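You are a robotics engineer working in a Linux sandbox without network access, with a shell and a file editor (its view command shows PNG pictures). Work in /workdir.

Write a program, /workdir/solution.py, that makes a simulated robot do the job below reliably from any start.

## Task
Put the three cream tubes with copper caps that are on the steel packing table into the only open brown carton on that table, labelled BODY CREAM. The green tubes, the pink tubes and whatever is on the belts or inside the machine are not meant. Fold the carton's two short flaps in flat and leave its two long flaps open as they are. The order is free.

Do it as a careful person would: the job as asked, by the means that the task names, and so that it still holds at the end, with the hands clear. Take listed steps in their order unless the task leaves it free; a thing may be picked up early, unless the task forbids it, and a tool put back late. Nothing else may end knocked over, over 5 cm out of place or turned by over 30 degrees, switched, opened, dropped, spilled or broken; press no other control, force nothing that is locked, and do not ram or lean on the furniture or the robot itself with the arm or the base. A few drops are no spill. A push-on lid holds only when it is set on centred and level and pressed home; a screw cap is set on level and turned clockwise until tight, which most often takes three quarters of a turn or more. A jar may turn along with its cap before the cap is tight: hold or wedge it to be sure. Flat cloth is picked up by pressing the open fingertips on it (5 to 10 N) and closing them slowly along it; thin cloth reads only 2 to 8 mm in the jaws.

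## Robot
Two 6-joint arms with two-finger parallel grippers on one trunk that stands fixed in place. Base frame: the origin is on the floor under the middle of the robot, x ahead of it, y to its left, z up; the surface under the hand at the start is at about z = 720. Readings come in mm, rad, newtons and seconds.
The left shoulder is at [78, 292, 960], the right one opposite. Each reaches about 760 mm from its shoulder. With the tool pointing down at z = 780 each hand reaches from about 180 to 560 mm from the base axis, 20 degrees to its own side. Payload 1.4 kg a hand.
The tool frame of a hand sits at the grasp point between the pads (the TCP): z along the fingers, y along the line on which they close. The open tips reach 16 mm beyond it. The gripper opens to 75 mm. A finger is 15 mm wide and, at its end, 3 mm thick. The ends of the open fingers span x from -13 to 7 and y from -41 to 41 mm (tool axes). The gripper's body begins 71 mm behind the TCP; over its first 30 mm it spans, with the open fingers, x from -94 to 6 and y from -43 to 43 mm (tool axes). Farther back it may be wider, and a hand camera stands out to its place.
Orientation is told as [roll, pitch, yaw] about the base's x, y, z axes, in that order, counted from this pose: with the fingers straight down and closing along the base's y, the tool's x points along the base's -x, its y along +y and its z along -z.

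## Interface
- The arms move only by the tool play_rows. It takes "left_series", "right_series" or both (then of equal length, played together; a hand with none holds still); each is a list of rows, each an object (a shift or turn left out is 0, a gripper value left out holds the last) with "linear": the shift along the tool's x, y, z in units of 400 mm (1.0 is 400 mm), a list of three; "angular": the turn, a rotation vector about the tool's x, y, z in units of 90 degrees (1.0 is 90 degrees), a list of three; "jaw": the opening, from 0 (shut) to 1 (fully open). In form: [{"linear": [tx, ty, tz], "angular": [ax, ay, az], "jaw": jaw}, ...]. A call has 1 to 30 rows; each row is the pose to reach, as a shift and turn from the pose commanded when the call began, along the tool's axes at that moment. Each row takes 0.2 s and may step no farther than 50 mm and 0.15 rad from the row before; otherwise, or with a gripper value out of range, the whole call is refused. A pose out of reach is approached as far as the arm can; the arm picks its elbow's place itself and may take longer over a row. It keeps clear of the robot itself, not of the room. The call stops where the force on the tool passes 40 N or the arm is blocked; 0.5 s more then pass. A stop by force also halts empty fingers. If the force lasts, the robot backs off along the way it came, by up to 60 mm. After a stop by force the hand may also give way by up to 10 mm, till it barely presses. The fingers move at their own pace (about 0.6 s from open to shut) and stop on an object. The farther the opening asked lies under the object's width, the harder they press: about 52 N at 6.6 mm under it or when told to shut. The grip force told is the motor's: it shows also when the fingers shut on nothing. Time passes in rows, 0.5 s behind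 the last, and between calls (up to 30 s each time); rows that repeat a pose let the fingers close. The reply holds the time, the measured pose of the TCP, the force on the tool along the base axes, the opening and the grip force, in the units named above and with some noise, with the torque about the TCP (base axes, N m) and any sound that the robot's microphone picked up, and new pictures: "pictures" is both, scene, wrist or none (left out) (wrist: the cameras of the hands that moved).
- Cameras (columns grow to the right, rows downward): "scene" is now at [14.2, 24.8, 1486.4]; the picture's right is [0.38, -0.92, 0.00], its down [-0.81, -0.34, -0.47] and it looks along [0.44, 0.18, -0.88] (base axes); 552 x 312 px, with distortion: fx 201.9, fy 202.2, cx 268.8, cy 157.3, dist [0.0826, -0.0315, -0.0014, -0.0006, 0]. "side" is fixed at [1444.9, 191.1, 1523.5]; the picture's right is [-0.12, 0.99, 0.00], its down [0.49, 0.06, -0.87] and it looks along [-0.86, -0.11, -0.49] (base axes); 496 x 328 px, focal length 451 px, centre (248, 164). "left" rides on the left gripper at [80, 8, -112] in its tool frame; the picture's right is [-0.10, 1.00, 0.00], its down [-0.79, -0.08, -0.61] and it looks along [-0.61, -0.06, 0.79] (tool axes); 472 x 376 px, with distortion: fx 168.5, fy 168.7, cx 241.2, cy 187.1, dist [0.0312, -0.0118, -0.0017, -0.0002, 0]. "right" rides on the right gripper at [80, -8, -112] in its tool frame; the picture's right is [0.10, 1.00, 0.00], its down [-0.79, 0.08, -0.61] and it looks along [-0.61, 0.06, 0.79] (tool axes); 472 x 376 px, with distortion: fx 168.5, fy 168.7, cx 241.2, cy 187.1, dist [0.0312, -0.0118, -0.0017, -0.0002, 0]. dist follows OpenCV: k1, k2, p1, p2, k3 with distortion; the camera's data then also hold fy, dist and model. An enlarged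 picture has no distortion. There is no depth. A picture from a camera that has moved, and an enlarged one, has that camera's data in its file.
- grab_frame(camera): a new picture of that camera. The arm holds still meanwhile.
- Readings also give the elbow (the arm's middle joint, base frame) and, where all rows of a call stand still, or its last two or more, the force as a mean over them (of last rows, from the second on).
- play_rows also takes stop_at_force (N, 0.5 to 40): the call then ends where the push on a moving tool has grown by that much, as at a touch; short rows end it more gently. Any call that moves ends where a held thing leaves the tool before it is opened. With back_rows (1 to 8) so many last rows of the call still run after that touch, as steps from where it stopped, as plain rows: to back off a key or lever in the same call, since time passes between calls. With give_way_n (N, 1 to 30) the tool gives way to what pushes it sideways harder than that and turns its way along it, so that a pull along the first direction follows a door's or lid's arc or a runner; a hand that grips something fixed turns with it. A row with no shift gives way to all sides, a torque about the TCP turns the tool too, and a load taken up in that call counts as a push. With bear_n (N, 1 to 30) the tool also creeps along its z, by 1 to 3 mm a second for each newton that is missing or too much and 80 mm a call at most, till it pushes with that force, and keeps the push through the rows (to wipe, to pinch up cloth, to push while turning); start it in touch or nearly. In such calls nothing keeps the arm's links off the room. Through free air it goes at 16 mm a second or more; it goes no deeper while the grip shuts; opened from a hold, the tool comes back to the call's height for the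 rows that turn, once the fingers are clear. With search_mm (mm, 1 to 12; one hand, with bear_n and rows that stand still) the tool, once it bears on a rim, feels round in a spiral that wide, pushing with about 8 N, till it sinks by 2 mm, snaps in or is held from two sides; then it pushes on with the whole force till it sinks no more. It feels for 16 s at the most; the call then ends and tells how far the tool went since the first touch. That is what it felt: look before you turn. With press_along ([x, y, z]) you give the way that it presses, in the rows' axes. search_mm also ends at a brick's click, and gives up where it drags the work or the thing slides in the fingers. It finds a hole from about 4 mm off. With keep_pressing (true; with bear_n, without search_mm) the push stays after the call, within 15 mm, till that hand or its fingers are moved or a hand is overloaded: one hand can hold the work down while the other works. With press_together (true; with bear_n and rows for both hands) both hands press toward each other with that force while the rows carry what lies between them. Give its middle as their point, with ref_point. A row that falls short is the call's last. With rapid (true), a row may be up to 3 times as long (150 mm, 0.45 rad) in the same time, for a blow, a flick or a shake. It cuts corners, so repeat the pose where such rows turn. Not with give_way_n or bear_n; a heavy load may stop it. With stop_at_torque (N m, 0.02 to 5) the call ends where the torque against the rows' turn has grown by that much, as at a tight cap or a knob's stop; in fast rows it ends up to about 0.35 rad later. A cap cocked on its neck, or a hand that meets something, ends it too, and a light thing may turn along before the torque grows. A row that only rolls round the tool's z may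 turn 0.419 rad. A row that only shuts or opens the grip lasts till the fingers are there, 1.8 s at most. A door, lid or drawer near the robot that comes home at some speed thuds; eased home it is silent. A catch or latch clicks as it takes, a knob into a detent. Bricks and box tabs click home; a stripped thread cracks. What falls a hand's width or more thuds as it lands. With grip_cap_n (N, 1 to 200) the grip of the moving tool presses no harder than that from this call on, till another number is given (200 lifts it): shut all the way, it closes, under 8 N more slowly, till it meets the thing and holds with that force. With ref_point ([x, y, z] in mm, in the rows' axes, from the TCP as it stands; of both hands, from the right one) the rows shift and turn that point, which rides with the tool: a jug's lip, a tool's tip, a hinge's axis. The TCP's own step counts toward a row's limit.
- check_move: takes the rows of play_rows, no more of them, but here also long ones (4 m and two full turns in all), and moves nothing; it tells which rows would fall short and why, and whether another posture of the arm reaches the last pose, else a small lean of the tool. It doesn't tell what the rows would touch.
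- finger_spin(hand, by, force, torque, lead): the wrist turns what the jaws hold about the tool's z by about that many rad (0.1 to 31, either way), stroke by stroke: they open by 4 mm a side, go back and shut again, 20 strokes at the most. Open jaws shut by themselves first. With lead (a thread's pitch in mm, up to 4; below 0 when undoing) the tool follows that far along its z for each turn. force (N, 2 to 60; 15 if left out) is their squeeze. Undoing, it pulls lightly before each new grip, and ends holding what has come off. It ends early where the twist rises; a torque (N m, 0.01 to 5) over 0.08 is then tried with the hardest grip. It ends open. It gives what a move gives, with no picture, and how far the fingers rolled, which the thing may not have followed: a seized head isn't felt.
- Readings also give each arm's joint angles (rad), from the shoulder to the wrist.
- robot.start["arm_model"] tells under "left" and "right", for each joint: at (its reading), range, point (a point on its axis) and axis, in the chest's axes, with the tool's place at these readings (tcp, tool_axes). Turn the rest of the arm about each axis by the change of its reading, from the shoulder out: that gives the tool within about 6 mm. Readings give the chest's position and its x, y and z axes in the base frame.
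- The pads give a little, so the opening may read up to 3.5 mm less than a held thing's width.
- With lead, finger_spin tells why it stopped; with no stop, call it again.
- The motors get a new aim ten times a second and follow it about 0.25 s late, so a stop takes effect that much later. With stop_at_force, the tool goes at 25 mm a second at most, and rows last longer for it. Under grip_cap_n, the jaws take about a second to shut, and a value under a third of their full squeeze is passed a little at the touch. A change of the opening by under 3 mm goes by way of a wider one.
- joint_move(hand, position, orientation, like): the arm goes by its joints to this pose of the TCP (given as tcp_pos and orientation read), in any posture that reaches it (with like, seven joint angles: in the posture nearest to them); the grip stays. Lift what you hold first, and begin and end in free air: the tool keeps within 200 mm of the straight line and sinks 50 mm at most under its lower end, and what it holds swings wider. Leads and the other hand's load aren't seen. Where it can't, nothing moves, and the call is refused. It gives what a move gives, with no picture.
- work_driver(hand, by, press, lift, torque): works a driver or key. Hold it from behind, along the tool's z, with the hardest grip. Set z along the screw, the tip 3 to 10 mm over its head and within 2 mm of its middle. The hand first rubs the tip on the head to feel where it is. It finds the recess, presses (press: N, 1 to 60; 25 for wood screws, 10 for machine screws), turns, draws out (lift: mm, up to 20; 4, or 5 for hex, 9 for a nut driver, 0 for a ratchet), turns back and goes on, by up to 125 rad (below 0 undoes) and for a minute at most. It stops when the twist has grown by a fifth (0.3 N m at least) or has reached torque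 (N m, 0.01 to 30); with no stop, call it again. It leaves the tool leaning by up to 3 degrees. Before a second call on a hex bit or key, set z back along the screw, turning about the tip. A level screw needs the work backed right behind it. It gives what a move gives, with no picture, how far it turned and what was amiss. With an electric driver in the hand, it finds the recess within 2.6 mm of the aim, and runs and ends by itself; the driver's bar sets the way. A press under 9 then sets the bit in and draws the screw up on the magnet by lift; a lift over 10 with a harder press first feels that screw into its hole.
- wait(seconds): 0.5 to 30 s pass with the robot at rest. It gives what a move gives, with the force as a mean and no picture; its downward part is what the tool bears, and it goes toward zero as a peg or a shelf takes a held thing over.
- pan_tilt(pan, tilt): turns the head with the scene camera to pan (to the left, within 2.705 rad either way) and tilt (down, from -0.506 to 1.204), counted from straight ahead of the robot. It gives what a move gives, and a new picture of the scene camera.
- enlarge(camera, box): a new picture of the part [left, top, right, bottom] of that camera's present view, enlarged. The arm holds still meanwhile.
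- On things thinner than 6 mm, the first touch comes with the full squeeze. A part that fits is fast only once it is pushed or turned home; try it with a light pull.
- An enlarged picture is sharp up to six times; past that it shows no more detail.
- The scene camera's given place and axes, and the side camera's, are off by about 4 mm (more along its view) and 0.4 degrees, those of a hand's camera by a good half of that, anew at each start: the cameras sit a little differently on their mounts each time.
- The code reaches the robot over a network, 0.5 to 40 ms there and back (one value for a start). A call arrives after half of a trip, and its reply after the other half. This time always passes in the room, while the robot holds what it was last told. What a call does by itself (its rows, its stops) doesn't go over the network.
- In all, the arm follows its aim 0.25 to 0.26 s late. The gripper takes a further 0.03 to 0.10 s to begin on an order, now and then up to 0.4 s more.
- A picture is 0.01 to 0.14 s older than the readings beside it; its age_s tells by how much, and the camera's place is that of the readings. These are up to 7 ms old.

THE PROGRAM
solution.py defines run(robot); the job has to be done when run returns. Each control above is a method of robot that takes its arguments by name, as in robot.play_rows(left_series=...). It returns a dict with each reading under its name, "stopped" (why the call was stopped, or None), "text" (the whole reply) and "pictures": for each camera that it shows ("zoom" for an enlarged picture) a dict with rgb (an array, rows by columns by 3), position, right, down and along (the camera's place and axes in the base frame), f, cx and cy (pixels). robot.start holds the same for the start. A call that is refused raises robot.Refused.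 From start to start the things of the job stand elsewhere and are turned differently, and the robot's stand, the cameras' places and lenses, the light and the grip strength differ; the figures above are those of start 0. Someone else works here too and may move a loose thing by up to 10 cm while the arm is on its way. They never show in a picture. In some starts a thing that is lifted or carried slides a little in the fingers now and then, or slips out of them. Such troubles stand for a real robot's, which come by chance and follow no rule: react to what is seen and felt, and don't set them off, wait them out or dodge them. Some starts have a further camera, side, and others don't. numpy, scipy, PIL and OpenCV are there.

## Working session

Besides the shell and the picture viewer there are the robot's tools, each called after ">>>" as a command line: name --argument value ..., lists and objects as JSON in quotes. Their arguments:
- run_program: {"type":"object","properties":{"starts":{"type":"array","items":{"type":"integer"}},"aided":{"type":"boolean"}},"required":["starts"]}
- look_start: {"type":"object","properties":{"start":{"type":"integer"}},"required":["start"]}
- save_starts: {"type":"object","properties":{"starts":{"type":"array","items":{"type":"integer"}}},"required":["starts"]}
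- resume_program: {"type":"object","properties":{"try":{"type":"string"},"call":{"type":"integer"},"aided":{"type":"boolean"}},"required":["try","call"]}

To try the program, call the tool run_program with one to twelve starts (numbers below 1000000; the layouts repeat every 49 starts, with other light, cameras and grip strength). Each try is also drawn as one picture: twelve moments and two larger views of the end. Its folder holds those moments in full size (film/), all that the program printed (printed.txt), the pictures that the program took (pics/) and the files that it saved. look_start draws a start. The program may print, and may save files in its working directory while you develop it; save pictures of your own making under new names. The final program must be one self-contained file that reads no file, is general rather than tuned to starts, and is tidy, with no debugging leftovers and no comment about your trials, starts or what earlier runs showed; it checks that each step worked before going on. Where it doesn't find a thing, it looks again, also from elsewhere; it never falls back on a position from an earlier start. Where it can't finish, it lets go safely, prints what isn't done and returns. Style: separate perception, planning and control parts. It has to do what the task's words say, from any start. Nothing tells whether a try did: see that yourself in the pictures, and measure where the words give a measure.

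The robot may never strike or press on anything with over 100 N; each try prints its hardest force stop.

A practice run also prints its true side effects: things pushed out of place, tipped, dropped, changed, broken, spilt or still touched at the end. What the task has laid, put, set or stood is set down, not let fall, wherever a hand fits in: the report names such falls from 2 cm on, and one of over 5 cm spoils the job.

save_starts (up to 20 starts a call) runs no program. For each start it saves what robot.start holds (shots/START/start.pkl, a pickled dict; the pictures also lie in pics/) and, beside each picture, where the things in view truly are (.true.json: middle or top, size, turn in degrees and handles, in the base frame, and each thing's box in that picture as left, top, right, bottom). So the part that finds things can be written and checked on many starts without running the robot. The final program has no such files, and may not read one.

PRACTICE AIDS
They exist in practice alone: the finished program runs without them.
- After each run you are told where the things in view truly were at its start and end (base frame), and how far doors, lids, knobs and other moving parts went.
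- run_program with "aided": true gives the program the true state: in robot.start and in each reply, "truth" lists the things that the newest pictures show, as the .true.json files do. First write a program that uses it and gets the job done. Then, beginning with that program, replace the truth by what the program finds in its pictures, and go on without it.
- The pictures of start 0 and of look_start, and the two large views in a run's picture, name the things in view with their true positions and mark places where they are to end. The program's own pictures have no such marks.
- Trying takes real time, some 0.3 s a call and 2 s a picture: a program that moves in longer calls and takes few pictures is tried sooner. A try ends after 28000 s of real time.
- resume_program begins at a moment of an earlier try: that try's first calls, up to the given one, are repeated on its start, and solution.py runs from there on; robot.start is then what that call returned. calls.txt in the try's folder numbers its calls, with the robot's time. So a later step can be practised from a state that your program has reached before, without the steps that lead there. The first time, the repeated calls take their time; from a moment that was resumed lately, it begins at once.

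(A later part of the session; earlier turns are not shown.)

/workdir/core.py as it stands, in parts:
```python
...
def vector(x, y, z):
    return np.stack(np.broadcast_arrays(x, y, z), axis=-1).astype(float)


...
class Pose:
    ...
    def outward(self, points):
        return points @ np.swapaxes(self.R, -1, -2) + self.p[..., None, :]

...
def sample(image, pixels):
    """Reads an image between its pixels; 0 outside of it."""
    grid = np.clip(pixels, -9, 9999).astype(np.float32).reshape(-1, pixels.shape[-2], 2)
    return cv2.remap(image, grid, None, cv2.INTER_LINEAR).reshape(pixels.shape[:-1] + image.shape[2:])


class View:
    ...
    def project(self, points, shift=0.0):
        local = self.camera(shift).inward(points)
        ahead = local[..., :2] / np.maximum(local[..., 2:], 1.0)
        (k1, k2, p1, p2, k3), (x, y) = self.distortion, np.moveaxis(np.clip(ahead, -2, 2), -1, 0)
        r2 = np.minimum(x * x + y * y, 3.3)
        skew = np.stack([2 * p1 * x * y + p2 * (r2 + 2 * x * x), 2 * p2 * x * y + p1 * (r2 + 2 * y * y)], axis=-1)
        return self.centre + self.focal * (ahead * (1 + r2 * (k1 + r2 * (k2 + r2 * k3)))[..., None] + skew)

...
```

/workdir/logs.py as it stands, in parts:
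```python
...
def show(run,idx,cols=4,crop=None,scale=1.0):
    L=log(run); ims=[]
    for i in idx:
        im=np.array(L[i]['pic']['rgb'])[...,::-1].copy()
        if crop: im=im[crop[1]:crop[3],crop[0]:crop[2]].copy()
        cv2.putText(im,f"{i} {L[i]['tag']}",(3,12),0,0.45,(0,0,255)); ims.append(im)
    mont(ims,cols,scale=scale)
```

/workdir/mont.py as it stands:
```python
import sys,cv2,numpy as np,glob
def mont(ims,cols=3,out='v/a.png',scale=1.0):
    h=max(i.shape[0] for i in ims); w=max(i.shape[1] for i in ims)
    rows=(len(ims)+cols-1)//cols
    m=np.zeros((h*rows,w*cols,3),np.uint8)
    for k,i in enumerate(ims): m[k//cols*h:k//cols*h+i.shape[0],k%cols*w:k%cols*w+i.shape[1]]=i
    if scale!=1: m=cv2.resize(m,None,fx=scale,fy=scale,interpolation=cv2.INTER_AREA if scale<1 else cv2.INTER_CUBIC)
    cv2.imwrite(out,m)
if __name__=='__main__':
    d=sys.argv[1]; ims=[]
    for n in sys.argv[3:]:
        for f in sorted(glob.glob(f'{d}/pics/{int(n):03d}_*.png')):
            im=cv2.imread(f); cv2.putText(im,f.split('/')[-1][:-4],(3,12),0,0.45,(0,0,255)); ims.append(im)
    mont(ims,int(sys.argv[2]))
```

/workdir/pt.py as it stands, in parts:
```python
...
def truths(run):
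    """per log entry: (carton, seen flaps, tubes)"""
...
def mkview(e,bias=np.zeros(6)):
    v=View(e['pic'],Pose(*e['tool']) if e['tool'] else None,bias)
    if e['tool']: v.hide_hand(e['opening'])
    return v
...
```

```bash
cd /workdir && cat src/30_planning.py
```

```text
# ======================================================================================
# Planning: reach, clearance and the paths for picking, placing and folding
# ======================================================================================

class Kinematics:
    """Closed-form kinematics of one arm: a yaw, three parallel pitch joints and a two-axis wrist."""

    STRETCH_MARGIN, JOINT_MARGIN = 10.0, 0.07

    def __init__(self, model, chest):
        used = [i for i, (low, high) in enumerate(model["range"]) if high > low]
        point, axis = np.array(model["point"])[used] + chest, unit(np.array(model["axis"])[used])
        self.low, self.high = np.array(model["range"])[used].T
        tool = Pose(np.array(model["tcp"]) + chest, np.array(model["tool_axes"]).T)
        wrist = point[5] + axis[5] * dot(point[4] - point[5], axis[5])
        self.wrist = tool.inward(wrist[None])[0]
        self.base = vector(point[0, 0], point[0, 1], point[1, 2])
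        out = unit((wrist - self.base) * [1, 1, 0])
        side = np.cross(UP, out)
        chain = np.vstack([point[1:4], wrist]) - self.base
        self.shoulder = chain[0] @ out
        self.upper, self.fore, self.link = np.hypot(np.diff(chain @ out), np.diff(chain[:, 2]))
        knuckle = np.cross(tool.R[:, 2], side)
        self.sign = np.sign(dot(axis, np.array([UP, -side, -side, -side, knuckle, tool.R[:, 2]])))
        self.zero = np.array(model["at"])[used] - self.sign * self._solve(tool)[0]

    def covers(self, point):
        return np.linalg.norm((point - self.base)[:2]) < 740

    def _solve(self, tool):
        wrist = tool.p + tool.R @ self.wrist - self.base
        azimuth = np.arctan2(wrist[..., 1], wrist[..., 0])
        out = vector(np.cos(azimuth), np.sin(azimuth), 0)
        side, along = np.cross(UP, out), tool.R[..., 2]
        link = np.arctan2(dot(along, out), -along[..., 2]) - np.pi / 2
        r = dot(wrist, out) - self.shoulder - self.link * np.cos(link)
        z = wrist[..., 2] - self.link * np.sin(link)
        span = np.hypot(r, z)
        bend = np.arccos(np.clip((span ** 2 - self.upper ** 2 - self.fore ** 2) / (2 * self.upper * self.fore), -1, 1))
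        upper = np.arctan2(z, r) + np.arctan2(self.fore * np.sin(bend), self.upper + self.fore * np.cos(bend))
        knuckle = unit(np.cross(along, side))
        roll = np.arctan2(dot(tool.R[..., 1], knuckle), -dot(tool.R[..., 0], knuckle))
        swing = np.arcsin(np.clip(dot(along, side), -1, 1))
        return np.stack([azimuth, upper, -bend, link - upper + bend, swing, roll], axis=-1), span, knuckle

    def joints(self, tool):
        middle = (self.low + self.high) / 2
        return middle + wrap(self.zero + self.sign * self._solve(tool)[0] - middle)

    def tool(self, joints):
        azimuth, upper, bend, link, swing, roll = np.moveaxis((joints - self.zero) * self.sign, -1, 0)
        pitch = np.cumsum([upper, bend, link], axis=0)
        lengths = np.array([self.upper, self.fore, self.link])
        r, z = self.shoulder + np.tensordot(lengths, np.cos(pitch), 1), np.tensordot(lengths, np.sin(pitch), 1)
        R = about("z", azimuth) @ about("y", -pitch[2] - np.pi / 2) @ about("x", swing) @ TOOL_DOWN @ about("z", roll)
        return Pose(self.base + vector(r * np.cos(azimuth), r * np.sin(azimuth), z) - R @ self.wrist, R)

    def shortfall(self, tool):
        """By how much (mm) each pose overstretches the arm or passes a joint's end."""
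        joints, room = self.joints(tool), self.JOINT_MARGIN
        stretch = self._solve(tool)[1] - (self.upper + self.fore - self.STRETCH_MARGIN)
        ends = 2 * LEVER * np.maximum(self.low + room - joints, joints - self.high + room)
        return excess(np.concatenate([stretch[..., None], ends], axis=-1))

    def knuckle_points(self, tool):
        """The motor that stands out from the wrist, away from the shoulder."""
        knuckle, along = self._solve(tool)[2], tool.R[..., 2]
        end, across = tool.p + tool.R @ self.wrist + 75 * knuckle, np.cross(knuckle, along)
        return np.stack([end + 30 * along, end + 21 * (along + across), end + 21 * (along - across)], axis=-2)


@dataclass
class Scene:
    """What is known of the table: the carton and the tubes that are still out."""

    carton: Carton
    loose: list


@dataclass
class Grasp:
    """A way to take a tube: where along it, with the camera toward its cap or flipped, and how tilted."""

    flipped: bool
    place: float
    pitch: float
    tilt: float

    PAD = np.array([-2.0, 0.0, 4.0])  # where the tube's axis passes between the fingers
    OPENING, RELEASE = 60.0, 53.0

    def tool(self, tube):
        R = (about("z", tube.heading()) @ about("x", self.tilt) @ about("y", self.pitch)
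             @ about("z", np.pi * self.flipped) @ np.diag([1.0, -1.0, -1.0]))
        return Pose(tube.p + np.multiply.outer(self.place, tube.R[:, 0]) - R @ self.PAD, R)


@dataclass(frozen=True)
class Slot:
    """A place in the carton: so far beside its middle and so far above its floor."""

    lane: float
    lift: float


SLOTS = (Slot(-34.0, 0.0), Slot(34.0, 0.0), Slot(0.0, 16.0))  # the last tube lies in the groove of the first two


@dataclass
class Transfer:
    """A plan for one tube: the grasp, the slot, and the end of the carton that the cap will face."""

    cost: float
    tube: Pose
    grasp: Grasp
    slot: Slot
    cap_end: int


@dataclass
class Swing:
    """A plan to push one flap: the hand's orientation at some of its angles, and the place along its edge."""

    cost: float
    side: int
    way: int
    angles: np.ndarray
    orientations: np.ndarray
    offset: float


class Planner:
    """Plans for one arm. Poses are true ones; bias tells how far they lie from the arm's readings."""

    SAFE_Z = 915.0  # above flaps and everything else that stands on the table
    ENTRY_HEIGHT, HOVER_HEIGHT = 125.0, 195.0
    BACK_OFF = (0.0, 38.0, 95.0)
    TUBE_SURFACE = Tube.surface()

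    def __init__(self, kinematics, bias, scene):
        self.kinematics, self.bias, self.scene, self.carton = kinematics, bias, scene, scene.carton

    # ---- terms that all plans share

    def _reach(self, tool):
        return 3 * self.kinematics.shortfall(tool.moved(-self.bias))

    def _hand(self, tool, opening):
        return np.concatenate([tool.outward(Hand.outline(opening)), self.kinematics.knuckle_points(tool)], axis=-2)

    def _crowding(self, points, gap, sides=range(4)):
        sides = sides if self.carton else ()
        return flat(points[..., :0], *(excess(gap - self.carton.side_distance(side, points)) for side in sides))

    def _other_tubes(self, points, gap, tube=None):
        others = [other for other in self.scene.loose if tube is None or np.linalg.norm(other.p - tube.p) > 20]
        return flat(points[..., :0], *(excess(gap - Tube.distance(other, points)) for other in others))

    # ---- travel

    def route(self, start, goal, opening, hold=None):
        """Poses from start to goal that keep above the things on the table."""
        ends = Pose.stack([start, goal]).moved(-self.bias)
        first, last = self.kinematics.joints(ends)
        share = np.array([0.03, 0.25, 0.5, 0.75, 0.97])[:, None]
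        guess = self.kinematics.tool(first + share * (last - first)).moved(self.bias)

        def outline(tool):
            hand = self._hand(tool, opening)
            return hand if hold is None else np.concatenate([hand, (tool @ hold).outward(self.TUBE_SURFACE)], -2)

        guess = guess.shifted(np.outer(excess(self.SAFE_Z - outline(guess)[..., 2].min(-1)), UP))

        def residuals(x):
            keys = guess.moved(x.reshape(len(x), -1, 6))
            chain = Pose.stack([start] + [keys[:, i] for i in range(len(guess))] + [goal], axis=1)
            between = chain[:, :-1].toward(chain[:, 1:], 0.5)
            return flat(self._reach(keys), self._reach(between), 0.05 * x,
                        0.4 * self._crowding(outline(keys), 22), 0.4 * self._crowding(outline(between), 18),
                        0.5 * excess(self.SAFE_Z - 45 - outline(keys[:, 1:-1])[..., 2].min(-1)))

        keys = guess.moved(minimise(residuals, np.zeros(6 * len(guess)), 15)[0].reshape(-1, 6))
        return [keys[i] for i in range(len(keys))] + [goal]

    def lookout(self, point):
        """A pose in free air from which the hand's camera looks down from about over a point."""
        way = point - self.kinematics.base
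        R = about("z", np.arctan2(way[1], way[0])) @ TOOL_DOWN
        guess = Pose(vector(point[0], point[1], self.SAFE_Z + 60) - 70 * R[:, 0], R)

        def residuals(x):
            tool = guess.moved(x)
            return flat(self._reach(tool), excess(self.SAFE_Z - self._hand(tool, Hand.FULL_OPENING)[..., 2]), 0.1 * x)

        return guess.moved(minimise(residuals, np.zeros(6))[0])

    # ---- picking

    def _approach_guess(self, tool):
        """The grasp and the two poses before it, from which the camera looks at the tube."""
        back = unit(UP - tool.R[..., 2])
        return Pose.stack([tool.shifted(distance * back) for distance in self.BACK_OFF], axis=tool.p.ndim - 1)

    def _grasp_terms(self, tube, flipped, x):
        tool = Grasp(flipped, x[:, 0], x[:, 1] / LEVER, x[:, 2] / LEVER).tool(tube)
        approach = self._approach_guess(tool)[:, :2]
        hand = self._hand(approach, Grasp.OPENING)
        return tool, flat(self._reach(approach), self._crowding(hand, 14), self._other_tubes(hand, 4, tube),
                          0.5 * excess(TABLE_Z - 2 - hand[..., 2]), 0.08 * (x[:, 0] - 30), excess(x[:, 0] - 42),
                          excess(-15 - x[:, 0]), 0.05 * x[:, 1], 0.08 * x[:, 2], excess(np.abs(x[:, 2]) - 50))

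    def approach(self, tube, grasp):
        """Tool poses for the far look, the near look and the grasp."""
        guess = self._approach_guess(grasp.tool(tube))

        def poses(x):
            return guess.moved(np.concatenate([np.zeros((len(x), 6)), x], axis=1).reshape(len(x), 3, 6))

        def residuals(x):
            keys = poses(x)[:, 1:]
            hand = self._hand(keys, Grasp.OPENING)
            lifted = (keys @ (guess[0].inverse() @ tube)).outward(self.TUBE_SURFACE)
            return flat(self._reach(keys), self._crowding(hand, 18), 0.5 * self._crowding(lifted, 12),
                        x * np.repeat([0.6, 0.2, 0.15, 0.1], 3))

        keys = poses(minimise(residuals, np.zeros(12), 15)[0][None])[0]
        return keys[2], keys[1], keys[0]

    # ---- placing

    def _descent_guess(self, slot, cap_end, heights):
        rest = self.carton.pose @ Tube.lying(0.0, slot.lane, np.pi * cap_end, Carton.FLOOR)
        return rest.shifted(np.outer([slot.lift, *heights], UP))

    def _descent_terms(self, guess, hold, x):
        """Terms for the tube's poses from its place on the carton's floor upward."""
        x = x.reshape(len(x), -1, 6)
        keys = guess.moved(x)
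        chain = Pose.stack([keys[:, 0]] + [pose for i in range(1, len(guess)) for pose in (
            keys[:, i - 1].toward(keys[:, i], 1 / 3), keys[:, i - 1].toward(keys[:, i], 2 / 3), keys[:, i])], axis=1)
        tool = chain @ hold.inverse()
        hand, tube = self._hand(tool, Grasp.RELEASE), chain.outward(self.TUBE_SURFACE)
        gap = np.interp(tube[..., 2], [Carton.RIM_Z, Carton.RIM_Z + 40], [7, 16])
        drop, sideways = x[:, 0, 2], x[:, 0, :3] @ self.carton.pose.R[:, 1]
        return flat(self._reach(tool), 0.8 * self._crowding(hand, 9), 0.6 * self._crowding(tube, gap),
                    excess(Carton.FLOOR_Z - tube[:, 0, :, 2]), excess(Carton.FLOOR_Z - hand[:, 0, :, 2]),
                    0.25 * drop, 0.6 * excess(drop - 10), 0.5 * x[:, 1:, 2], 0.09 * sideways,
                    0.03 * x[:, :, 3:], 0.04 * np.diff(x, axis=1))

    def _transfer(self, tube, slot, flipped, cap_end, pitch):
        """Chooses the grasp together with the way into the carton that it leaves."""
        guess = self._descent_guess(slot, cap_end, [self.ENTRY_HEIGHT])

        def residuals(x):
            tool, terms = self._grasp_terms(tube, flipped, x[:, :3])
            hold = Pose.stack([tool.inverse() @ tube], axis=1)
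            return flat(terms, self._descent_terms(guess, hold, x[:, 3:]))

        x, cost = minimise(residuals, np.r_[5.0 if flipped else 35.0, LEVER * pitch, np.zeros(13)])
        return Transfer(cost, tube, Grasp(flipped, x[0], x[1] / LEVER, x[2] / LEVER), slot, cap_end)

    def transfer(self, tube, slot):
        """The cheapest way found to bring a tube into a slot."""
        plans = [self._transfer(tube, slot, flipped, cap_end, 0.0) for flipped in (False, True) for cap_end in (0, 1)]
        plans.sort(key=lambda plan: plan.cost)
        if plans[0].cost > 25:
            plans += [self._transfer(tube, slot, plan.grasp.flipped, plan.cap_end, pitch)
                      for plan in plans[:2] for pitch in (-0.35, 0.35)]
        return min(plans, key=lambda plan: plan.cost)

    def descent(self, hold, slot, cap_end):
        """Cost and tool poses for a held tube: above the flaps, just above the rim, and set down."""
        guess = self._descent_guess(slot, cap_end, [self.ENTRY_HEIGHT, self.HOVER_HEIGHT])
        x, cost = minimise(lambda x: self._descent_terms(guess, hold, x), np.zeros(18), 60)
        tool = guess.moved(x.reshape(3, 6)) @ hold.inverse()
        return cost, tool[2], tool[1], tool[0]

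    def set_down(self, hold, origin):
        """Tool poses high over and on a free spot of the table, near where the held tube came from."""
        def poses(x):
            tube = Tube.lying(origin.p[0] + x[:, 0], origin.p[1] + x[:, 1], origin.heading() + x[:, 2] / LEVER)
            return Pose.stack([tube.shifted(height * UP) for height in (100.0, 0.0)], axis=1)

        def residuals(x):
            tool = poses(x) @ hold.inverse()
            points = np.concatenate([self._hand(tool, Grasp.RELEASE), poses(x).outward(self.TUBE_SURFACE)], axis=-2)
            return flat(self._reach(tool), self._crowding(points, 25), self._other_tubes(points, 25), 0.2 * x)

        tool = poses(minimise(residuals, np.zeros(3))[0][None])[0] @ hold.inverse()
        return tool[0], tool[1]

    # ---- flaps

    FINGER_EDGES = np.array([[0, 0.2, -1], [0, -0.2, -1], [-0.95, 0.2, -1], [-0.95, -0.2, -1]])
    FINGERTIP = np.array([[x, y, 16.0] for x in (-4, 8) for y in (-3, 3)])

    def flap_contact(self, side, way, angle, R, offset):
        """The tool pose in which the shut fingers push a flap that stands at this angle.

        way is +1 to fold it in and -1 to open it. The fingertip lies on the flap's face where it can; else
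        the finger's flank lies across the free edge. Also returns the angle by which the tip then stands
        off the face, and the direction that leads out of the contact."""
        frame = self.carton.flap_frame(side, angle)
        face, hinge, edge = way * frame.R[..., 0], frame.R[..., 1], frame.R[..., 2]
        flanks = self.FINGER_EDGES @ np.swapaxes(R, -1, -2)
        stand_off = excess(np.arctan2(-dot(flanks, face[..., None, :]), dot(flanks, edge[..., None, :])).max(-1))
        sine, cosine = np.sin(stand_off)[..., None], np.cos(stand_off)[..., None]
        overlap = 16 + 12 * sine ** 2
        touch = (frame.p + np.asarray(offset)[..., None] * hinge + (Carton.FLAP - overlap * cosine) * edge
                 + (Carton.BOARD / 2 + overlap * sine) * face)
        normal = cosine * face + sine * edge
        corners = (self.FINGERTIP - Hand.TIP) @ np.swapaxes(R, -1, -2)
        middle = touch - dot(corners, normal[..., None, :]).min(-1)[..., None] * normal
        return Pose(middle - R @ Hand.TIP, R), stand_off, normal

    @staticmethod
    def _lead_in(contact, normal):
        """The poses before a first contact: fingers drawn back, then beside the flap."""
        beside = contact.shifted(14 * normal)
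        return beside.shifted(-40 * contact.R[..., 2]), beside

    def swing(self, side, target):
        """The cheapest way found to push a flap to the target angle."""
        now = self.carton.flaps[side]
        way = 1 if target > now else -1
        angles = np.linspace(now, target, int(abs(target - now) / np.radians(25)) + 2)
        frames = self.carton.flap_frame(side, angles)
        others = [other for other in range(4) if other != side]
        to_edge = frames.p[0] + Carton.FLAP * frames.R[0, :, 2] - self.kinematics.base
        azimuth, lean = np.arctan2(to_edge[1], to_edge[0]), np.interp(np.hypot(*to_edge[:2]), [400, 660], [0.1, 0.7])

        def orientations(guess, x):
            return rotation(x[:, 1:].reshape(len(x), -1, 3) / LEVER) @ guess

        def residuals(guess, x):
            tool, stand_off, normal = self.flap_contact(side, way, angles, orientations(guess, x), x[:, :1])
            poses = Pose.stack([*self._lead_in(tool[:, 0], normal[:, 0]), *(tool[:, i] for i in range(len(angles))),
                                tool[:, -1].shifted(30 * normal[:, -1])], axis=1)
            hand = self._hand(poses, 0.0)
            far = np.linalg.norm(hand - poses.p[..., None, :], axis=-1) > 40
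            on_flap = np.abs(frames.inward(hand[:, 2:-1]) - [0, 0, Carton.FLAP / 2])
            plate = np.linalg.norm(excess(on_flap - [0, Carton.HALF_FLAP[side], Carton.FLAP / 2]), axis=-1)
            wall = self.carton.side_distance(side, hand, np.pi)
            turns = x[:, 1:].reshape(len(x), -1, 3)
            return flat(0.6 * self._reach(poses), 0.6 * self._crowding(hand, 18, others), self._other_tubes(hand, 15),
                        0.6 * excess(12 - plate) * far[:, 2:-1], 0.6 * excess(12 - wall), 3 * stand_off,
                        15 * excess(stand_off - np.radians(45)), 0.05 * x[:, 0], excess(np.abs(x[:, 0]) - 38),
                        0.1 * np.diff(turns, axis=1), 0.01 * turns, 5 * tool.R[:, -1, :2, 2])

        best = None
        for roll in (-1.4, 0.0, 1.4):
            guess = about("z", azimuth) @ about("y", -lean) @ about("z", roll) @ TOOL_DOWN
            x, cost = minimise(lambda x: residuals(guess, x), np.zeros(1 + 3 * len(angles)))
            if best is None or cost < best.cost:
                best = Swing(cost, side, way, angles, orientations(guess, x[None])[0], x[0])
        return best

    def swing_contact(self, swing, angle):
        """The tool pose of a planned swing at any flap angle, and the direction out of the contact."""
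        index = np.interp(swing.way * angle, swing.way * swing.angles, np.arange(len(swing.angles)))
        low = min(int(index), len(swing.angles) - 2)
        turn = turn_of(swing.orientations[low + 1] @ swing.orientations[low].T)
        R = rotation((index - low) * turn) @ swing.orientations[low]
        tool, _, normal = self.flap_contact(swing.side, swing.way, angle, R, swing.offset)
        return tool, normal

    def swing_path(self, swing, first, last):
        angles = np.linspace(first, last, int(abs(last - first) / 0.14) + 2)
        return [self.swing_contact(swing, angle)[0] for angle in angles]

    def swing_lead_in(self, swing):
        return self._lead_in(*self.swing_contact(swing, self.carton.flaps[swing.side]))


def plan_packing(arms, scene, slots):
    """The cost of packing the loose tubes into the free slots, and the arm and transfer to begin with."""
    tubes = scene.loose[:len(slots)]
    table = {(i, slot): min(((arm.planner(scene).transfer(tube, slot), arm) for arm in arms
                             if arm.kinematics.covers(tube.p)), key=lambda pair: pair[0].cost)
             for i, tube in enumerate(tubes) for slot in slots}
    lowest = sorted(slot.lift for slot in slots)[:len(tubes)]
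    choices = [[table[pair] for pair in enumerate(order)] for order in permutations(slots, len(tubes))
               if sorted(slot.lift for slot in order) == lowest]
    best = min(choices, key=lambda choice: sum(plan.cost for plan, _ in choice))
    transfer, arm = min(best, key=lambda pair: (pair[0].slot.lift, -pair[0].cost))
    return sum(plan.cost for plan, _ in best), arm, transfer


def plan_swing(arms, scene, side, target):
    return min(((arm.planner(scene).swing(side, target), arm) for arm in arms), key=lambda pair: pair[0].cost)
```

```bash
cd /workdir && cat src/40_control.py src/50_job.py
```

```text
# ======================================================================================
# Control: the arms
# ======================================================================================

class Setback(Exception):
    """A step did not go as planned; the job looks at the table again and goes on from what it sees."""


class Arm:
    """Moves one arm along true poses, given the bias of its readings that the hand camera has found."""

    FAST, SLOW, TURN_PER_ROW, MAX_ROWS = 32.0, 12.0, 0.12, 30
    GRIP_FORCE, TUBE_WIDTHS = 48.0, (30.0, 56.0)

    def __init__(self, robot, side):
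        self.robot, self.side, self.reply = robot, side, robot.start
        self.kinematics = Kinematics(robot.start["arm_model"][side], np.array(robot.start["chest position"]))
        self.bias = np.zeros(6)
        self.hold = None  # the pose of the held tube in the tool frame
        self.way_out = []  # the poses that lead from among the things back into free air
        self.command = self.reading()
        outward = 1.0 if side == "left" else -1.0
        self.parking = Pose([200.0, 520.0 * outward, 1020.0], about("z", 0.9 * outward) @ TOOL_DOWN)

    def reading(self):
        angles = self.reply[self.side + "_orientation"]
        return Pose(self.reply[self.side + "_tcp_pos"], Rotation.from_euler("xyz", angles).as_matrix() @ TOOL_DOWN)

    def where(self):
        return self.reading().moved(self.bias)

    def lag(self):
        """How far the command lies ahead of the soft arm."""
        return self.reading().step_to(self.command)

    def opening(self):
        return self.reply[self.side + "_opening"]

    def planner(self, scene):
        return Planner(self.kinematics, self.bias, scene)

    def grips_tube(self):
        return self.TUBE_WIDTHS[0] < self.opening() < self.TUBE_WIDTHS[1] and self.reply[self.side + "_grip_force"] > 8

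    def view(self):
        picture = self.robot.grab_frame(camera=self.side)["pictures"][self.side]
        view = View(picture, self.reading(), self.bias)
        view.hide_hand(self.opening())
        return view

    def _play(self, commands, opening=None, **options):
        for first in range(0, len(commands), self.MAX_ROWS):
            batch, rows = commands[first:first + self.MAX_ROWS], []
            for command in batch:
                step = self.command.inverse() @ command
                rows.append({"linear": (step.p / 400).tolist(), "angular": (turn_of(step.R) / (np.pi / 2)).tolist()})
                if opening is not None:
                    rows[-1]["jaw"] = opening / Hand.FULL_OPENING
            self.reply = self.robot.play_rows(**{self.side + "_series": rows}, **options)
            fell_short = "out of reach" in self.reply["text"]
            self.command = self.reading() if self.reply["stopped"] or fell_short else batch[-1]
            if self.hold is not None and not self.grips_tube():
                self.hold = None
                raise Setback(f"the tube slipped out of the {self.side} hand")
            if self.reply["stopped"]:
                raise Setback(f"the {self.side} arm stopped: {self.reply['stopped']}")
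            if fell_short and np.linalg.norm(self.command.p - commands[-1].p) > 15:
                raise Setback(f"the {self.side} arm could not reach a pose")

    def move(self, poses, speed=FAST, lag=0.0, opening=None):
        """Goes through the poses in straight lines, the command running ahead by lag."""
        commands = [self.command]
        for pose in poses:
            start, goal = commands[-1], pose.moved(lag - self.bias)
            step = start.step_to(goal)
            rows = max(np.linalg.norm(step[:3]) / speed, np.linalg.norm(step[3:]) / LEVER / self.TURN_PER_ROW)
            commands += [start.toward(goal, share) for share in np.linspace(0, 1, int(rows) + 2)[1:]]
        self._play(commands[1:], opening)

    def settle_on(self, pose, tolerance=3.0):
        """Makes up for the friction that has kept the arm short of a pose."""
        if np.linalg.norm(self.where().p - pose.p) > tolerance:
            self.move([pose], self.SLOW, np.clip(self.lag(), -10, 10))

    def lower(self, start, goal, beyond, lag):
        """Goes down from start to a little beyond goal in steps; stops where it trails by more than its free lag."""
        length = np.linalg.norm(goal.p - start.p)
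        for left in np.r_[np.arange(length - 20, 44, -20), np.arange(32, -beyond - 1, -8)]:
            self.move([goal.toward(start, left / length)], self.SLOW, lag)
            if self.lag()[2] < min(lag[2], 0) - 6:
                return

    def travel(self, scene, goal, opening=None):
        width = max(self.opening(), opening or 0.0)
        self.move(self.planner(scene).route(self.where(), goal, width, self.hold), opening=opening)

    def set_jaws(self, opening):
        self._play([self.command], opening, grip_cap_n=self.GRIP_FORCE)

    def let_go(self):
        self.hold = None
        self.set_jaws(min(self.opening() + 11, Hand.FULL_OPENING))

    def withdraw(self):
        """Leaves by the way that it came, from where it has got to."""
        way_out, self.way_out = self.way_out, []
        ahead = [pose for pose in way_out[:-1] if pose.p[2] > self.where().p[2] + 5] + way_out[-1:]
        if ahead:
            self.move(ahead, 1.5 * self.SLOW)

    def park(self, scene):
        """Goes out of the head camera's view; the closing joint move renews the known command."""
        self.withdraw()
        if np.linalg.norm(self.reading().p - self.parking.p) < 25:
            return
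        self.travel(scene, self.parking.moved(self.bias))
        angles = Rotation.from_matrix(self.parking.R @ TOOL_DOWN).as_euler("xyz")
        self.reply = self.robot.joint_move(hand=self.side, position=self.parking.p.tolist(), orientation=angles.tolist(),
                                           like=list(self.reply[self.side + "_joint angles"]))
        self.command, self.bias = self.parking, np.zeros(6)
# ======================================================================================
# The job: look, choose a step, do it, check it
# ======================================================================================

class Job:
    """Looks at the table before every step, so that it can go on from whatever has happened."""

    MAX_STEPS, MAX_TRIES = 30, 4
    FLAT, SPREAD = np.radians(90.0), np.radians(-80.0)
    FLAT_ENOUGH, STILL_OPEN = np.radians(6.0), np.radians(9.0)
    FIRST_LOOK, NEXT_LOOK = np.array([6.0, 6, 6, 5.5, 5.5, 5.5]), np.full(6, 3.0)  # how unsure the hand's pose is
    EASY = 70.0  # the cost of a plan that keeps well clear of everything

    def __init__(self, robot):
        self.head = Head(robot)
        self.arms = [Arm(robot, side) for side in ("left", "right")]
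        self.scene = Scene(None, [])
        self.filled = []  # the slots that hold a tube
        self.carried = None  # the transfer under way
        self.open_flaps = None  # the flaps' angles as they were found
        self.tries = Counter()

    def free_slots(self):
        return [slot for slot in SLOTS if slot not in self.filled]

    def carrier(self):
        return next((arm for arm in self.arms if arm.hold is not None), None)

    def tubes_on_table(self):
        return len(self.free_slots()) - bool(self.carrier())

    def within_reach(self, point):
        return any(arm.kinematics.covers(point) for arm in self.arms)

    def may_try(self, what, limit=MAX_TRIES):
        self.tries[what] += 1
        return self.tries[what] <= limit

    # ---- looking

    def survey(self):
        """Finds the carton and the loose tubes with the head camera, turning it if any of them is missing."""
        for arm in self.arms:
            arm.park(self.scene)
        carton, loose = None, []
        for area in Head.AREAS:
            view = self.head.table_view(area)
            carton = carton or self.head.locate_carton(view, self.scene.carton)
            loose = distinct(loose + find_tubes(view, carton, self.within_reach))
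            if carton and len(loose) >= self.tubes_on_table():
                break
        if not carton:
            raise Setback("the open carton is not to be seen")
        self.scene = Scene(carton, loose)
        if self.open_flaps is None:
            self.open_flaps = carton.flaps
        while self.filled and len(loose) > self.tubes_on_table():
            self.filled.pop()

    def search(self):
        """Looks beside, behind and into the carton with the hands' cameras for a tube that the head misses."""
        middle = self.scene.carton.pose.p
        nearer = min(self.arms, key=lambda arm: np.linalg.norm(arm.kinematics.base - middle))
        for arm, offset in ((nearer, [0, 0, 0]), (self.arms[0], [60, 250, 0]), (self.arms[1], [60, -250, 0])):
            arm.travel(self.scene, arm.planner(self.scene).lookout(middle + offset), Hand.FULL_OPENING)
            view = self.aim_at_carton(arm, self.FIRST_LOOK)
            self.scene.loose = find_tubes(view, self.scene.carton, self.within_reach)
            if not self.scene.loose and not any(offset):
                if carton_filling(view, self.scene.carton) > 0.3 * len(self.filled) + 0.1:
                    self.filled.append(self.carried.slot if self.carried else self.free_slots()[0])
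                    return
            arm.park(self.scene)
            if self.scene.loose:
                return

    @staticmethod
    def adopt(arm, view, fit, what):
        """Takes over the hand's bias from a fit, unless the thing has been moved."""
        if fit.support < 0.55 or fit.count < 20 or np.linalg.norm(fit.x[:3]) > 22:
            raise Setback(f"{what} is not where it was")
        arm.bias = view.bias = arm.bias + fit.x[:6]

    def aim_at_tube(self, arm, tube, spread):
        view = arm.view()
        tube, fit = fit_lying_tube(view, tube, self.scene.carton, spread, 1.5, 36)
        self.adopt(arm, view, fit, "the tube")
        return tube

    def aim_at_carton(self, arm, spread, flap=None):
        """Corrects the hand's bias by the carton, and measures the held tube or the flap that is being pushed."""
        view, carton, pushed = arm.view(), self.scene.carton, np.arange(4) == flap
        if arm.hold is not None:
            self.measure_hold(arm, view)
            view.hide_held(arm.hold)
        found, fit = fit_carton(view, carton, spread, 0.3, np.where(pushed, 0.14, 0.03), 36, np.flatnonzero(pushed))
        self.adopt(arm, view, fit, "the carton")
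        self.scene.carton = Carton(carton.x, carton.y, carton.heading, np.where(pushed, found.flaps, carton.flaps))
        return view

    @staticmethod
    def measure_hold(arm, view):
        hold, fit = fit_held_tube(view, arm.hold)
        if fit.support < 0.5:
            raise Setback("the tube has shifted in the fingers")
        arm.hold = hold

    # ---- tubes

    def pick(self, arm, plan):
        tube = plan.tube
        far, _, _ = arm.planner(self.scene).approach(tube, plan.grasp)
        arm.travel(self.scene, far, Grasp.OPENING)
        tube = self.aim_at_tube(arm, tube, self.FIRST_LOOK)
        far, near, _ = arm.planner(self.scene).approach(tube, plan.grasp)
        arm.way_out = [far]
        arm.move([near], Arm.SLOW)
        tube = self.aim_at_tube(arm, tube, self.NEXT_LOOK)
        far, near, grip = arm.planner(self.scene).approach(tube, plan.grasp)
        arm.way_out, lag = [near, far], arm.lag()
        arm.move([near, grip], Arm.SLOW, lag)
        arm.settle_on(grip)
        arm.set_jaws(0.0)
        if not arm.grips_tube():
            arm.set_jaws(Grasp.OPENING)
            raise Setback("the fingers missed the tube")
        arm.hold, self.carried = arm.where().inverse() @ tube, plan
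        self.scene.loose.remove(plan.tube)
        arm.withdraw()
        self.measure_hold(arm, arm.view())

    def place(self, arm):
        slot, cap_end = self.carried.slot, self.carried.cap_end

        def poses():
            return arm.planner(self.scene).descent(arm.hold, slot, cap_end)[1:]

        arm.travel(self.scene, poses()[0])
        self.aim_at_carton(arm, self.FIRST_LOOK)
        hover, entry, _ = poses()
        arm.way_out = [hover]
        arm.move([hover.toward(entry, 0.3), entry], Arm.SLOW)
        self.aim_at_carton(arm, self.NEXT_LOOK)
        hover, entry, rest = poses()
        arm.way_out = [rest.toward(entry, 0.3), entry, hover]
        arm.lower(entry, rest, slot.lift + 8, arm.lag())
        height = (arm.where() @ arm.hold).p[2] - Carton.FLOOR_Z - Tube.REST_HEIGHT
        if height > 26 + 16 * len(self.filled):
            raise Setback("the tube did not get down into the carton")
        arm.let_go()
        arm.withdraw()
        if carton_filling(self.aim_at_carton(arm, self.NEXT_LOOK), self.scene.carton) > 0.06:
            self.filled.append(slot)
            self.carried = None

    def put_back(self, arm):
        high, rest = arm.planner(self.scene).set_down(arm.hold, self.carried.tube)
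        arm.travel(self.scene, high)
        arm.way_out = [high]
        arm.lower(high, rest, 16, arm.lag())
        arm.let_go()
        arm.withdraw()
        self.carried = None

    def go_on_carrying(self, arm):
        """Finds a new way into the carton for a tube that is still held, or lays it down to be gripped anew."""
        self.measure_hold(arm, arm.view())
        planner, lift = arm.planner(self.scene), min(slot.lift for slot in self.free_slots())
        ways = [(planner.descent(arm.hold, slot, cap_end)[0], slot, cap_end)
                for slot in self.free_slots() if slot.lift == lift for cap_end in (0, 1)]
        cost, self.carried.slot, self.carried.cap_end = min(ways, key=lambda way: way[0])
        if cost < 2 * self.EASY and self.may_try(("carry", id(self.carried)), 1):
            self.place(arm)
        else:
            self.put_back(arm)

    def pack_next(self):
        """Packs one tube, or first spreads a short flap wider if that makes room for the hand's camera."""
        cost, arm, plan = plan_packing(self.arms, self.scene, self.free_slots())
        for side in (0, 1):
            if cost > self.EASY and self.scene.carton.flaps[side] > self.SPREAD + 0.3 and self.tries["spread", side] < 2:
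                roomier = Scene(self.scene.carton.with_flap(side, self.SPREAD), self.scene.loose)
                if plan_packing(self.arms, roomier, self.free_slots())[0] < 0.7 * cost:
                    self.tries["spread", side] += 1
                    return self.swing(side, self.SPREAD)
        self.pick(arm, plan)
        self.place(arm)

    # ---- flaps

    def swing(self, side, target):
        """Pushes a flap round its hinge with the shut fingers; the last steps go by its measured angle."""
        plan, arm = plan_swing(self.arms, self.scene, side, target)

        def planner():
            return arm.planner(self.scene)

        def left_to_go():
            return plan.way * (target - self.scene.carton.flaps[side])

        arm.set_jaws(0.0)
        arm.travel(self.scene, planner().swing_lead_in(plan)[0])
        self.aim_at_carton(arm, self.FIRST_LOOK, side)
        back, beside = planner().swing_lead_in(plan)
        arm.way_out = [back]
        arm.move([back, beside], Arm.SLOW)
        self.aim_at_carton(arm, self.NEXT_LOOK, side)
        for push in range(8):
            now, left = self.scene.carton.flaps[side], left_to_go()
            if left < np.radians(2):
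                break
            goal = now + plan.way * (min(left - 0.3, 1.0) if left > 0.5 else left - 0.1 if left > 0.2 else left)
            path = planner().swing_path(plan, now, goal)
            slack = path[0].step_to(arm.where()) if push and left <= 0.5 else np.zeros(6)
            if np.linalg.norm(slack[:3]) > 18:
                raise Setback("the flap does not follow the fingers")
            contact, normal = planner().swing_contact(plan, goal)
            arm.way_out = [contact.shifted(30 * normal), contact.shifted(30 * normal + 25 * UP)]
            arm.move(path[1:] if push else path, Arm.SLOW, slack + arm.lag() * slack.any())
            self.scene.carton = self.scene.carton.with_flap(side, goal)
            self.aim_at_carton(arm, self.NEXT_LOOK, side)
        arm.withdraw()

    def flaps_amiss(self):
        """The flaps that do not stand as they should in the end, with the angles that they should have."""
        flaps = self.scene.carton.flaps
        return ([(side, self.open_flaps[side]) for side in (2, 3)
                 if abs(flaps[side] - self.open_flaps[side]) > self.STILL_OPEN]
                + [(side, self.FLAT) for side in (0, 1) if abs(flaps[side] - self.FLAT) > self.FLAT_ENOUGH])

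    # ---- the whole

    def step(self):
        """Does the next thing that the table calls for; False when nothing is left to try."""
        self.survey()
        if self.carrier():
            self.go_on_carrying(self.carrier())
            return True
        if self.free_slots() and not self.scene.loose and self.may_try(("search", len(self.filled)), 2):
            self.search()
            if not self.scene.loose:
                return True
        amiss = [(side, angle) for side, angle in self.flaps_amiss() if self.tries["flap", side] < self.MAX_TRIES]
        amiss = [(side, angle) for side, angle in amiss if side >= 2 or not self.scene.loose]
        if amiss:
            side, angle = min(amiss, key=lambda flap: (flap[0] < 2, plan_swing(self.arms, self.scene, *flap)[0].cost))
            self.tries["flap", side] += 1
            self.swing(side, angle)
        elif self.scene.loose:
            self.pack_next()
        else:
            return False
        return True

    def work(self):
        for _ in range(self.MAX_STEPS):
            try:
                if not self.step():
                    break
            except (Setback, self.head.robot.Refused) as setback:
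                print(f"Looking again: {setback}")

    def finish(self):
        """Lays down what is still held and takes the hands clear."""
        for arm in self.arms:
            try:
                if arm.hold is not None:
                    self.put_back(arm)
                arm.park(self.scene)
            except (Setback, self.head.robot.Refused) as setback:
                print(f"The {arm.side} hand may not be clear: {setback}")

    def report(self):
        undone = [f"{len(self.free_slots())} of the tubes are not known to be in the carton"] * bool(self.free_slots())
        if not self.scene.carton:
            undone.append("the open carton was not found")
        else:
            undone += [f"a {'short' if side < 2 else 'long'} flap stands at {np.degrees(self.scene.carton.flaps[side]):.0f}"
                       f" instead of {np.degrees(angle):.0f} degrees" for side, angle in self.flaps_amiss()]
        print("Not done: " + "; ".join(undone) if undone else "Done: three tubes packed and both short flaps folded in.")


def run(robot):
    job = Job(robot)
    job.work()
    job.finish()
    job.report()
```

```bash
cd /workdir && cat dev_log.py logs.py pt.py util.py build.py; ls runs
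```

```text
import pickle,time,sys,traceback
LOG=[]; MOVES=[]; TAG=['']
np.set_printoptions(precision=1,suppress=True,linewidth=200)
def _things(r,name): return [t for t in r.get('truth',[]) if name in t['name']]
_play=Arm._play
def _play2(self,commands,opening=None,**o):
    before=self.command
    try: _play(self,commands,opening,**o)
    finally:
        MOVES.append((self.side,[(c.p,c.R) for c in [before]+commands],{k:v for k,v in self.reply.items() if k not in('pictures','truth')}))
        extra=[l for l in self.reply['text'].split('\n') if 'heard' in l or 'reach' in l]
        print(f"      {sys._getframe(2).f_code.co_name} {self.side} t={self.reply['clock']} p={self.where().p} lag={self.lag()[:3]} o={self.opening()} {self.reply['stopped'] or ''} {extra or ''}")
Arm._play=_play2
class Spy:
    def __init__(self,robot): self._r=robot; self.job=None
    def __getattr__(self,n):
        f=getattr(self._r,n)
        if n not in('grab_frame','enlarge','pan_tilt'): return f
        def g(**k):
            r=f(**k); arm=[a for a in self.job.arms if a.side==k.get('camera')]; arm=arm[0] if arm else None
            names=[x.name for x in traceback.extract_stack()[-6:-1]]
            c=self.job.scene.carton
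            LOG.append(dict(tag='/'.join(x for x in names if x not in('step','work','run','w','view','_zoom','<module>','_run')),pic=list(r['pictures'].values())[0],truth=r.get('truth',[]),side=arm.side if arm else None,
              tool=(arm.reading().p,arm.reading().R) if arm else None,opening=arm.opening() if arm else None,bias=arm.bias if arm else None,
              hold=(arm.hold.p,arm.hold.R) if arm and arm.hold is not None else None,carton=(c.x,c.y,c.heading,c.flaps) if c else None))
            if r.get('truth') and (arm or 'measure' in LOG[-1]['tag']):
                print('         TRUE',[(t['name'][:5],t['now']) for t in _things(r,'carton flap')],[t['centre'] for t in _things(r,'cardboard')+_things(r,'body cream')])
            return r
        return g
def _wrap(owner,name,fmt):
    f=getattr(owner,name) if owner else globals()[name]
    def w(*a,**k):
        t=time.process_time(); r=f(*a,**k); s=fmt(r,*a)
        if s: print(s,f'({time.process_time()-t:.1f}s)' if time.process_time()-t>1 else '')
        return r
    if owner: setattr(owner,name,w)
    else: globals()[name]=w
_wrap(None,'fit_carton',lambda r,*a: f"   #{len(LOG)-1} carton {r[0].pose.p[:2]} {np.degrees(r[0].heading):.1f} flaps {np.degrees(r[0].flaps)} +-{np.degrees(r[1].error[9:11])} bias {a[0].bias+r[1].x[:6]} sup {r[1].support:.2f}/{r[1].count}")
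_wrap(None,'fit_lying_tube',lambda r,*a: f"   #{len(LOG)-1} tube {r[0].p[:2]} {np.degrees(r[0].heading()):.1f} bias {a[0].bias+r[1].x[:6]} sup {r[1].support:.2f}/{r[1].count}")
_wrap(None,'fit_held_tube',lambda r,*a: f"   #{len(LOG)-1} held d={r[1].x[6:]} tip {r[0].inward(Hand.TIP[None])[0]} sup {r[1].support:.2f}/{r[1].count}")
_wrap(None,'carton_filling',lambda r,*a: f"   filling {r:.2f}")
_wrap(None,'plan_packing',lambda r,*a: f"PLAN total {r[0]:.0f} flaps {np.degrees(a[1].carton.flaps[:2])} {r[1].side} cost {r[2].cost:.0f} tube {r[2].tube.p[:2]} flip {r[2].grasp.flipped} place {r[2].grasp.place:.0f} pitch {np.degrees(r[2].grasp.pitch):.0f} tilt {np.degrees(r[2].grasp.tilt):.0f} {r[2].slot} end {r[2].cap_end}")
_wrap(None,'plan_swing',lambda r,*a: f"SWINGPLAN side {a[2]} to {np.degrees(a[3]):.0f} {r[1].side} cost {r[0].cost:.0f}")
_wrap(Planner,'descent',lambda r,*a: f"   descent cost {r[0]:.0f} rest {a[0].carton.pose.inward((r[3]@a[1]).p[None])[0]}")
_wrap(Job,'survey',lambda r,j: f"SURVEY carton {j.scene.carton.pose.p[:2]} {np.degrees(j.scene.carton.heading):.1f} flaps {np.degrees(j.scene.carton.flaps)} loose {[t.p[:2].round().tolist() for t in j.scene.loose]} filled {len(j.filled)}")
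_wrap(Arm,'lower',lambda r,a,*b: f"   lowered: tube at {(a.where()@a.hold).p}")
_init=Job.__init__
def _init2(self,robot): robot.job=self; _init(self,robot)
Job.__init__=_init2
_run=run
def run(robot):
    out=sys.stdout; f=open('trace.txt','w'); keep=[]
    class T:
        def write(self,s):
            f.write(s)
            if s.startswith(('Looking','Done','Not done','The ')): keep.append(s)
        def flush(self): f.flush()
    sys.stdout=T()
    try: _run(Spy(robot))
    finally:
        sys.stdout=out; f.close(); print('\n'.join(keep)); pickle.dump((LOG,MOVES),open('log.pkl','wb'))
import pickle,numpy as np,cv2
from mont import mont
def log(run): return pickle.load(open(f'/workdir/runs/{run}/log.pkl','rb'))[0]
def moves(run): return pickle.load(open(f'/workdir/runs/{run}/log.pkl','rb'))[1]
def show(run,idx,cols=4,crop=None,scale=1.0):
    L=log(run); ims=[]
    for i in idx:
        im=np.array(L[i]['pic']['rgb'])[...,::-1].copy()
        if crop: im=im[crop[1]:crop[3],crop[0]:crop[2]].copy()
        cv2.putText(im,f"{i} {L[i]['tag']}",(3,12),0,0.45,(0,0,255)); ims.append(im)
    mont(ims,cols,scale=scale)
from logs import *
from core import *
import core,time
def things(tr,name): return [t for t in tr if name in t['name']]
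def truths(run):
    """per log entry: (carton, seen flaps, tubes)"""
    out=[]; carton=None
    for e in log(run):
        tr=e['truth']; c=things(tr,'cardboard'); seen=np.zeros(4,bool)
        if c: c=c[0]; carton=Carton(*c['centre'][:2],np.radians(c['yaw']),carton.flaps if carton else (Carton.OPEN,)*4)
        elif carton: carton=Carton(carton.x,carton.y,carton.heading,carton.flaps)
        if carton:
          for f in things(tr,'carton flap'):
            k=np.argmax(Carton.OUTWARD@carton.pose.inward(np.array([f['pivot']]))[0]); carton.flaps[k]=np.radians(f['now']); seen[k]=True
        tubes=[]
        for t in things(tr,'body cream'):
            P=np.array(t['centre']); caps=[np.array(k['centre']) for k in things(tr,'tube cap') if abs(np.linalg.norm(np.array(k['centre'])-P)-79.5)<2]
            if not caps: continue
            d=unit(caps[0]-P)
            tubes.append(Pose(P+6*d,about('z',np.arctan2(d[1],d[0]))@about('y',-np.arcsin(d[2]))))
        out.append((e,carton,seen,tubes))
    return out
def mkview(e,bias=np.zeros(6)):
    v=View(e['pic'],Pose(*e['tool']) if e['tool'] else None,bias)
    if e['tool']: v.hide_hand(e['opening'])
    return v
def draw(e,view,outline,x,scale=2,text=''):
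    im=np.array(e['pic']['rgb'])[...,::-1].copy(); im[view.clear<0.5]=im[view.clear<0.5]//2+np.array([50,0,0],np.uint8)
    im=cv2.resize(im,None,fx=scale,fy=scale,interpolation=cv2.INTER_CUBIC)
    if outline is not None and len(outline.stuff):
        px=outline.locate(x[None])[0]; ev,seen=outline.evidence(view,px,1)
        for p,n,g,s in zip(px,outline.inward,ev.max(1),seen[:,1]):
            q=(p+0.5)*scale-0.5; t=n[::-1]*[1,-1]*2*scale
            cv2.line(im,tuple((q-t).round().astype(int)),tuple((q+t).round().astype(int)),(255,0,0) if not s else (0,int(255*min(1,g*1.5)),int(255*(1-min(1,g*1.5)))),1)
    cv2.putText(im,text,(3,14),0,0.5,(0,0,255)); return im
HAND=np.r_[6,6,6,5,5,5.]
import pickle, json, glob, os, numpy as np, cv2
def load(s):
    return pickle.load(open(f'/workdir/shots/{s}/start.pkl','rb'))
def truth(s):
    out={}
    L=[]
    for f in glob.glob(f'/workdir/shots/{s}/pics/*.true.json'):
        for t in json.load(open(f))['things']:
            key=(t['name'],tuple(t['centre']))
            if key not in out: out[key]=t
    return list(out.values())
def starts():
    return sorted(int(x) for x in os.listdir('/workdir/shots') if os.path.exists(f'/workdir/shots/{x}/start.pkl'))
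def save(name,rgb,scale=1):
    if scale!=1: rgb=cv2.resize(rgb,None,fx=scale,fy=scale,interpolation=cv2.INTER_CUBIC)
    cv2.imwrite(name,rgb[...,::-1])
import glob,sys
def source():
    return '\n\n'.join(open(f).read().rstrip('\n')+'\n' for f in sorted(glob.glob('/workdir/src/*.py')))
if __name__=='__main__':
    s=source()
    open('/workdir/core.py','w').write(s)
    if len(sys.argv)>1:
        if sys.argv[1]!='final': s+='\n\n'+open(sys.argv[1]).read()
        open('/workdir/solution.py','w').write(s)
004_start0
005_start5
006_start0
007_start0
008_start21
009_start0
010_start0
011_start0
012_start0
012_start21
013_start21
013_start6
```

```bash
cd /workdir && cat > d1.py <<'E'
from pt import *
T=truths('013_start6')
for i,(e,c,seen,tubes) in enumerate(T[:12]):
    v=mkview(e)
    print(i,e['tag'],len(tubes), np.array(e['pic']['rgb']).shape)
    rgb=np.array(e['pic']['rgb']).astype(float)
    for t in tubes:
        px=v.project(t.outward(vector(np.array([-60,-20,20,50,74.]),0,np.array([4,8,12,15,15]))))
        print('   ',t.p.round(), sample(rgb.astype(np.float32),px).round().tolist(), sample(v.stuff,px)[:,:2].round(2).tolist())
E
python3 d1.py; python3 -c "
from logs import *
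show('013_start6',[1,4,6,7,8,9],3)"
```

```text
0 survey/table_view 0 (312, 552, 3)
1 survey/table_view 0 (315, 552, 3)
2 survey/locate_carton/_measure_carton 0 (315, 552, 3)
3 survey/table_view 0 (312, 552, 3)
4 survey/table_view 0 (315, 552, 3)
5 survey/table_view 0 (312, 552, 3)
6 survey/table_view 0 (315, 552, 3)
7 search/aim_at_carton 3 (376, 472, 3)
    [580. 298. 731.] [[218.0, 158.0, 102.0], [230.0, 167.0, 102.0], [233.0, 173.0, 107.0], [234.0, 174.0, 106.0], [238.0, 179.0, 112.0]] [[0.4699999988079071, 0.0], [0.09000000357627869, 0.0], [0.23000000417232513, 0.0], [0.20000000298023224, 0.0], [0.36000001430511475, 0.0]]
    [ 520. -263.  731.] [[0.0, 0.0, 0.0], [0.0, 0.0, 0.0], [0.0, 0.0, 0.0], [0.0, 0.0, 0.0], [0.0, 0.0, 0.0]] [[0.0, 0.0], [0.0, 0.0], [0.0, 0.0], [0.0, 0.0], [0.0, 0.0]]
    [ 660. -262.  731.] [[0.0, 0.0, 0.0], [0.0, 0.0, 0.0], [0.0, 0.0, 0.0], [0.0, 0.0, 0.0], [0.0, 0.0, 0.0]] [[0.0, 0.0], [0.0, 0.0], [0.0, 0.0], [0.0, 0.0], [0.0, 0.0]]
8 search/aim_at_carton 1 (376, 472, 3)
    [580. 298. 731.] [[0.0, 0.0, 0.0], [0.0, 0.0, 0.0], [0.0, 0.0, 0.0], [0.0, 0.0, 0.0], [0.0, 0.0, 0.0]] [[0.0, 0.0], [0.0, 0.0], [0.0, 0.0], [0.0, 0.0], [0.0, 0.0]]
9 search/aim_at_carton 2 (376, 472, 3)
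    [ 520. -263.  731.] [[0.0, 0.0, 0.0], [0.0, 0.0, 0.0], [0.0, 0.0, 0.0], [0.0, 0.0, 0.0], [0.0, 0.0, 0.0]] [[0.0, 0.0], [0.0, 0.0], [0.0, 0.0], [0.0, 0.0], [0.0, 0.0]]
    [ 660. -262.  731.] [[254.0, 229.0, 211.0], [247.0, 218.0, 196.0], [242.0, 213.0, 193.0], [233.0, 204.0, 183.0], [128.0, 60.0, 32.0]] [[0.029999999329447746, 0.0], [0.7699999809265137, 0.0], [0.6899999976158142, 0.0], [0.9100000262260437, 0.0], [0.0, 1.0]]
10 survey/table_view 0 (312, 552, 3)
11 survey/table_view 0 (315, 552, 3)
```

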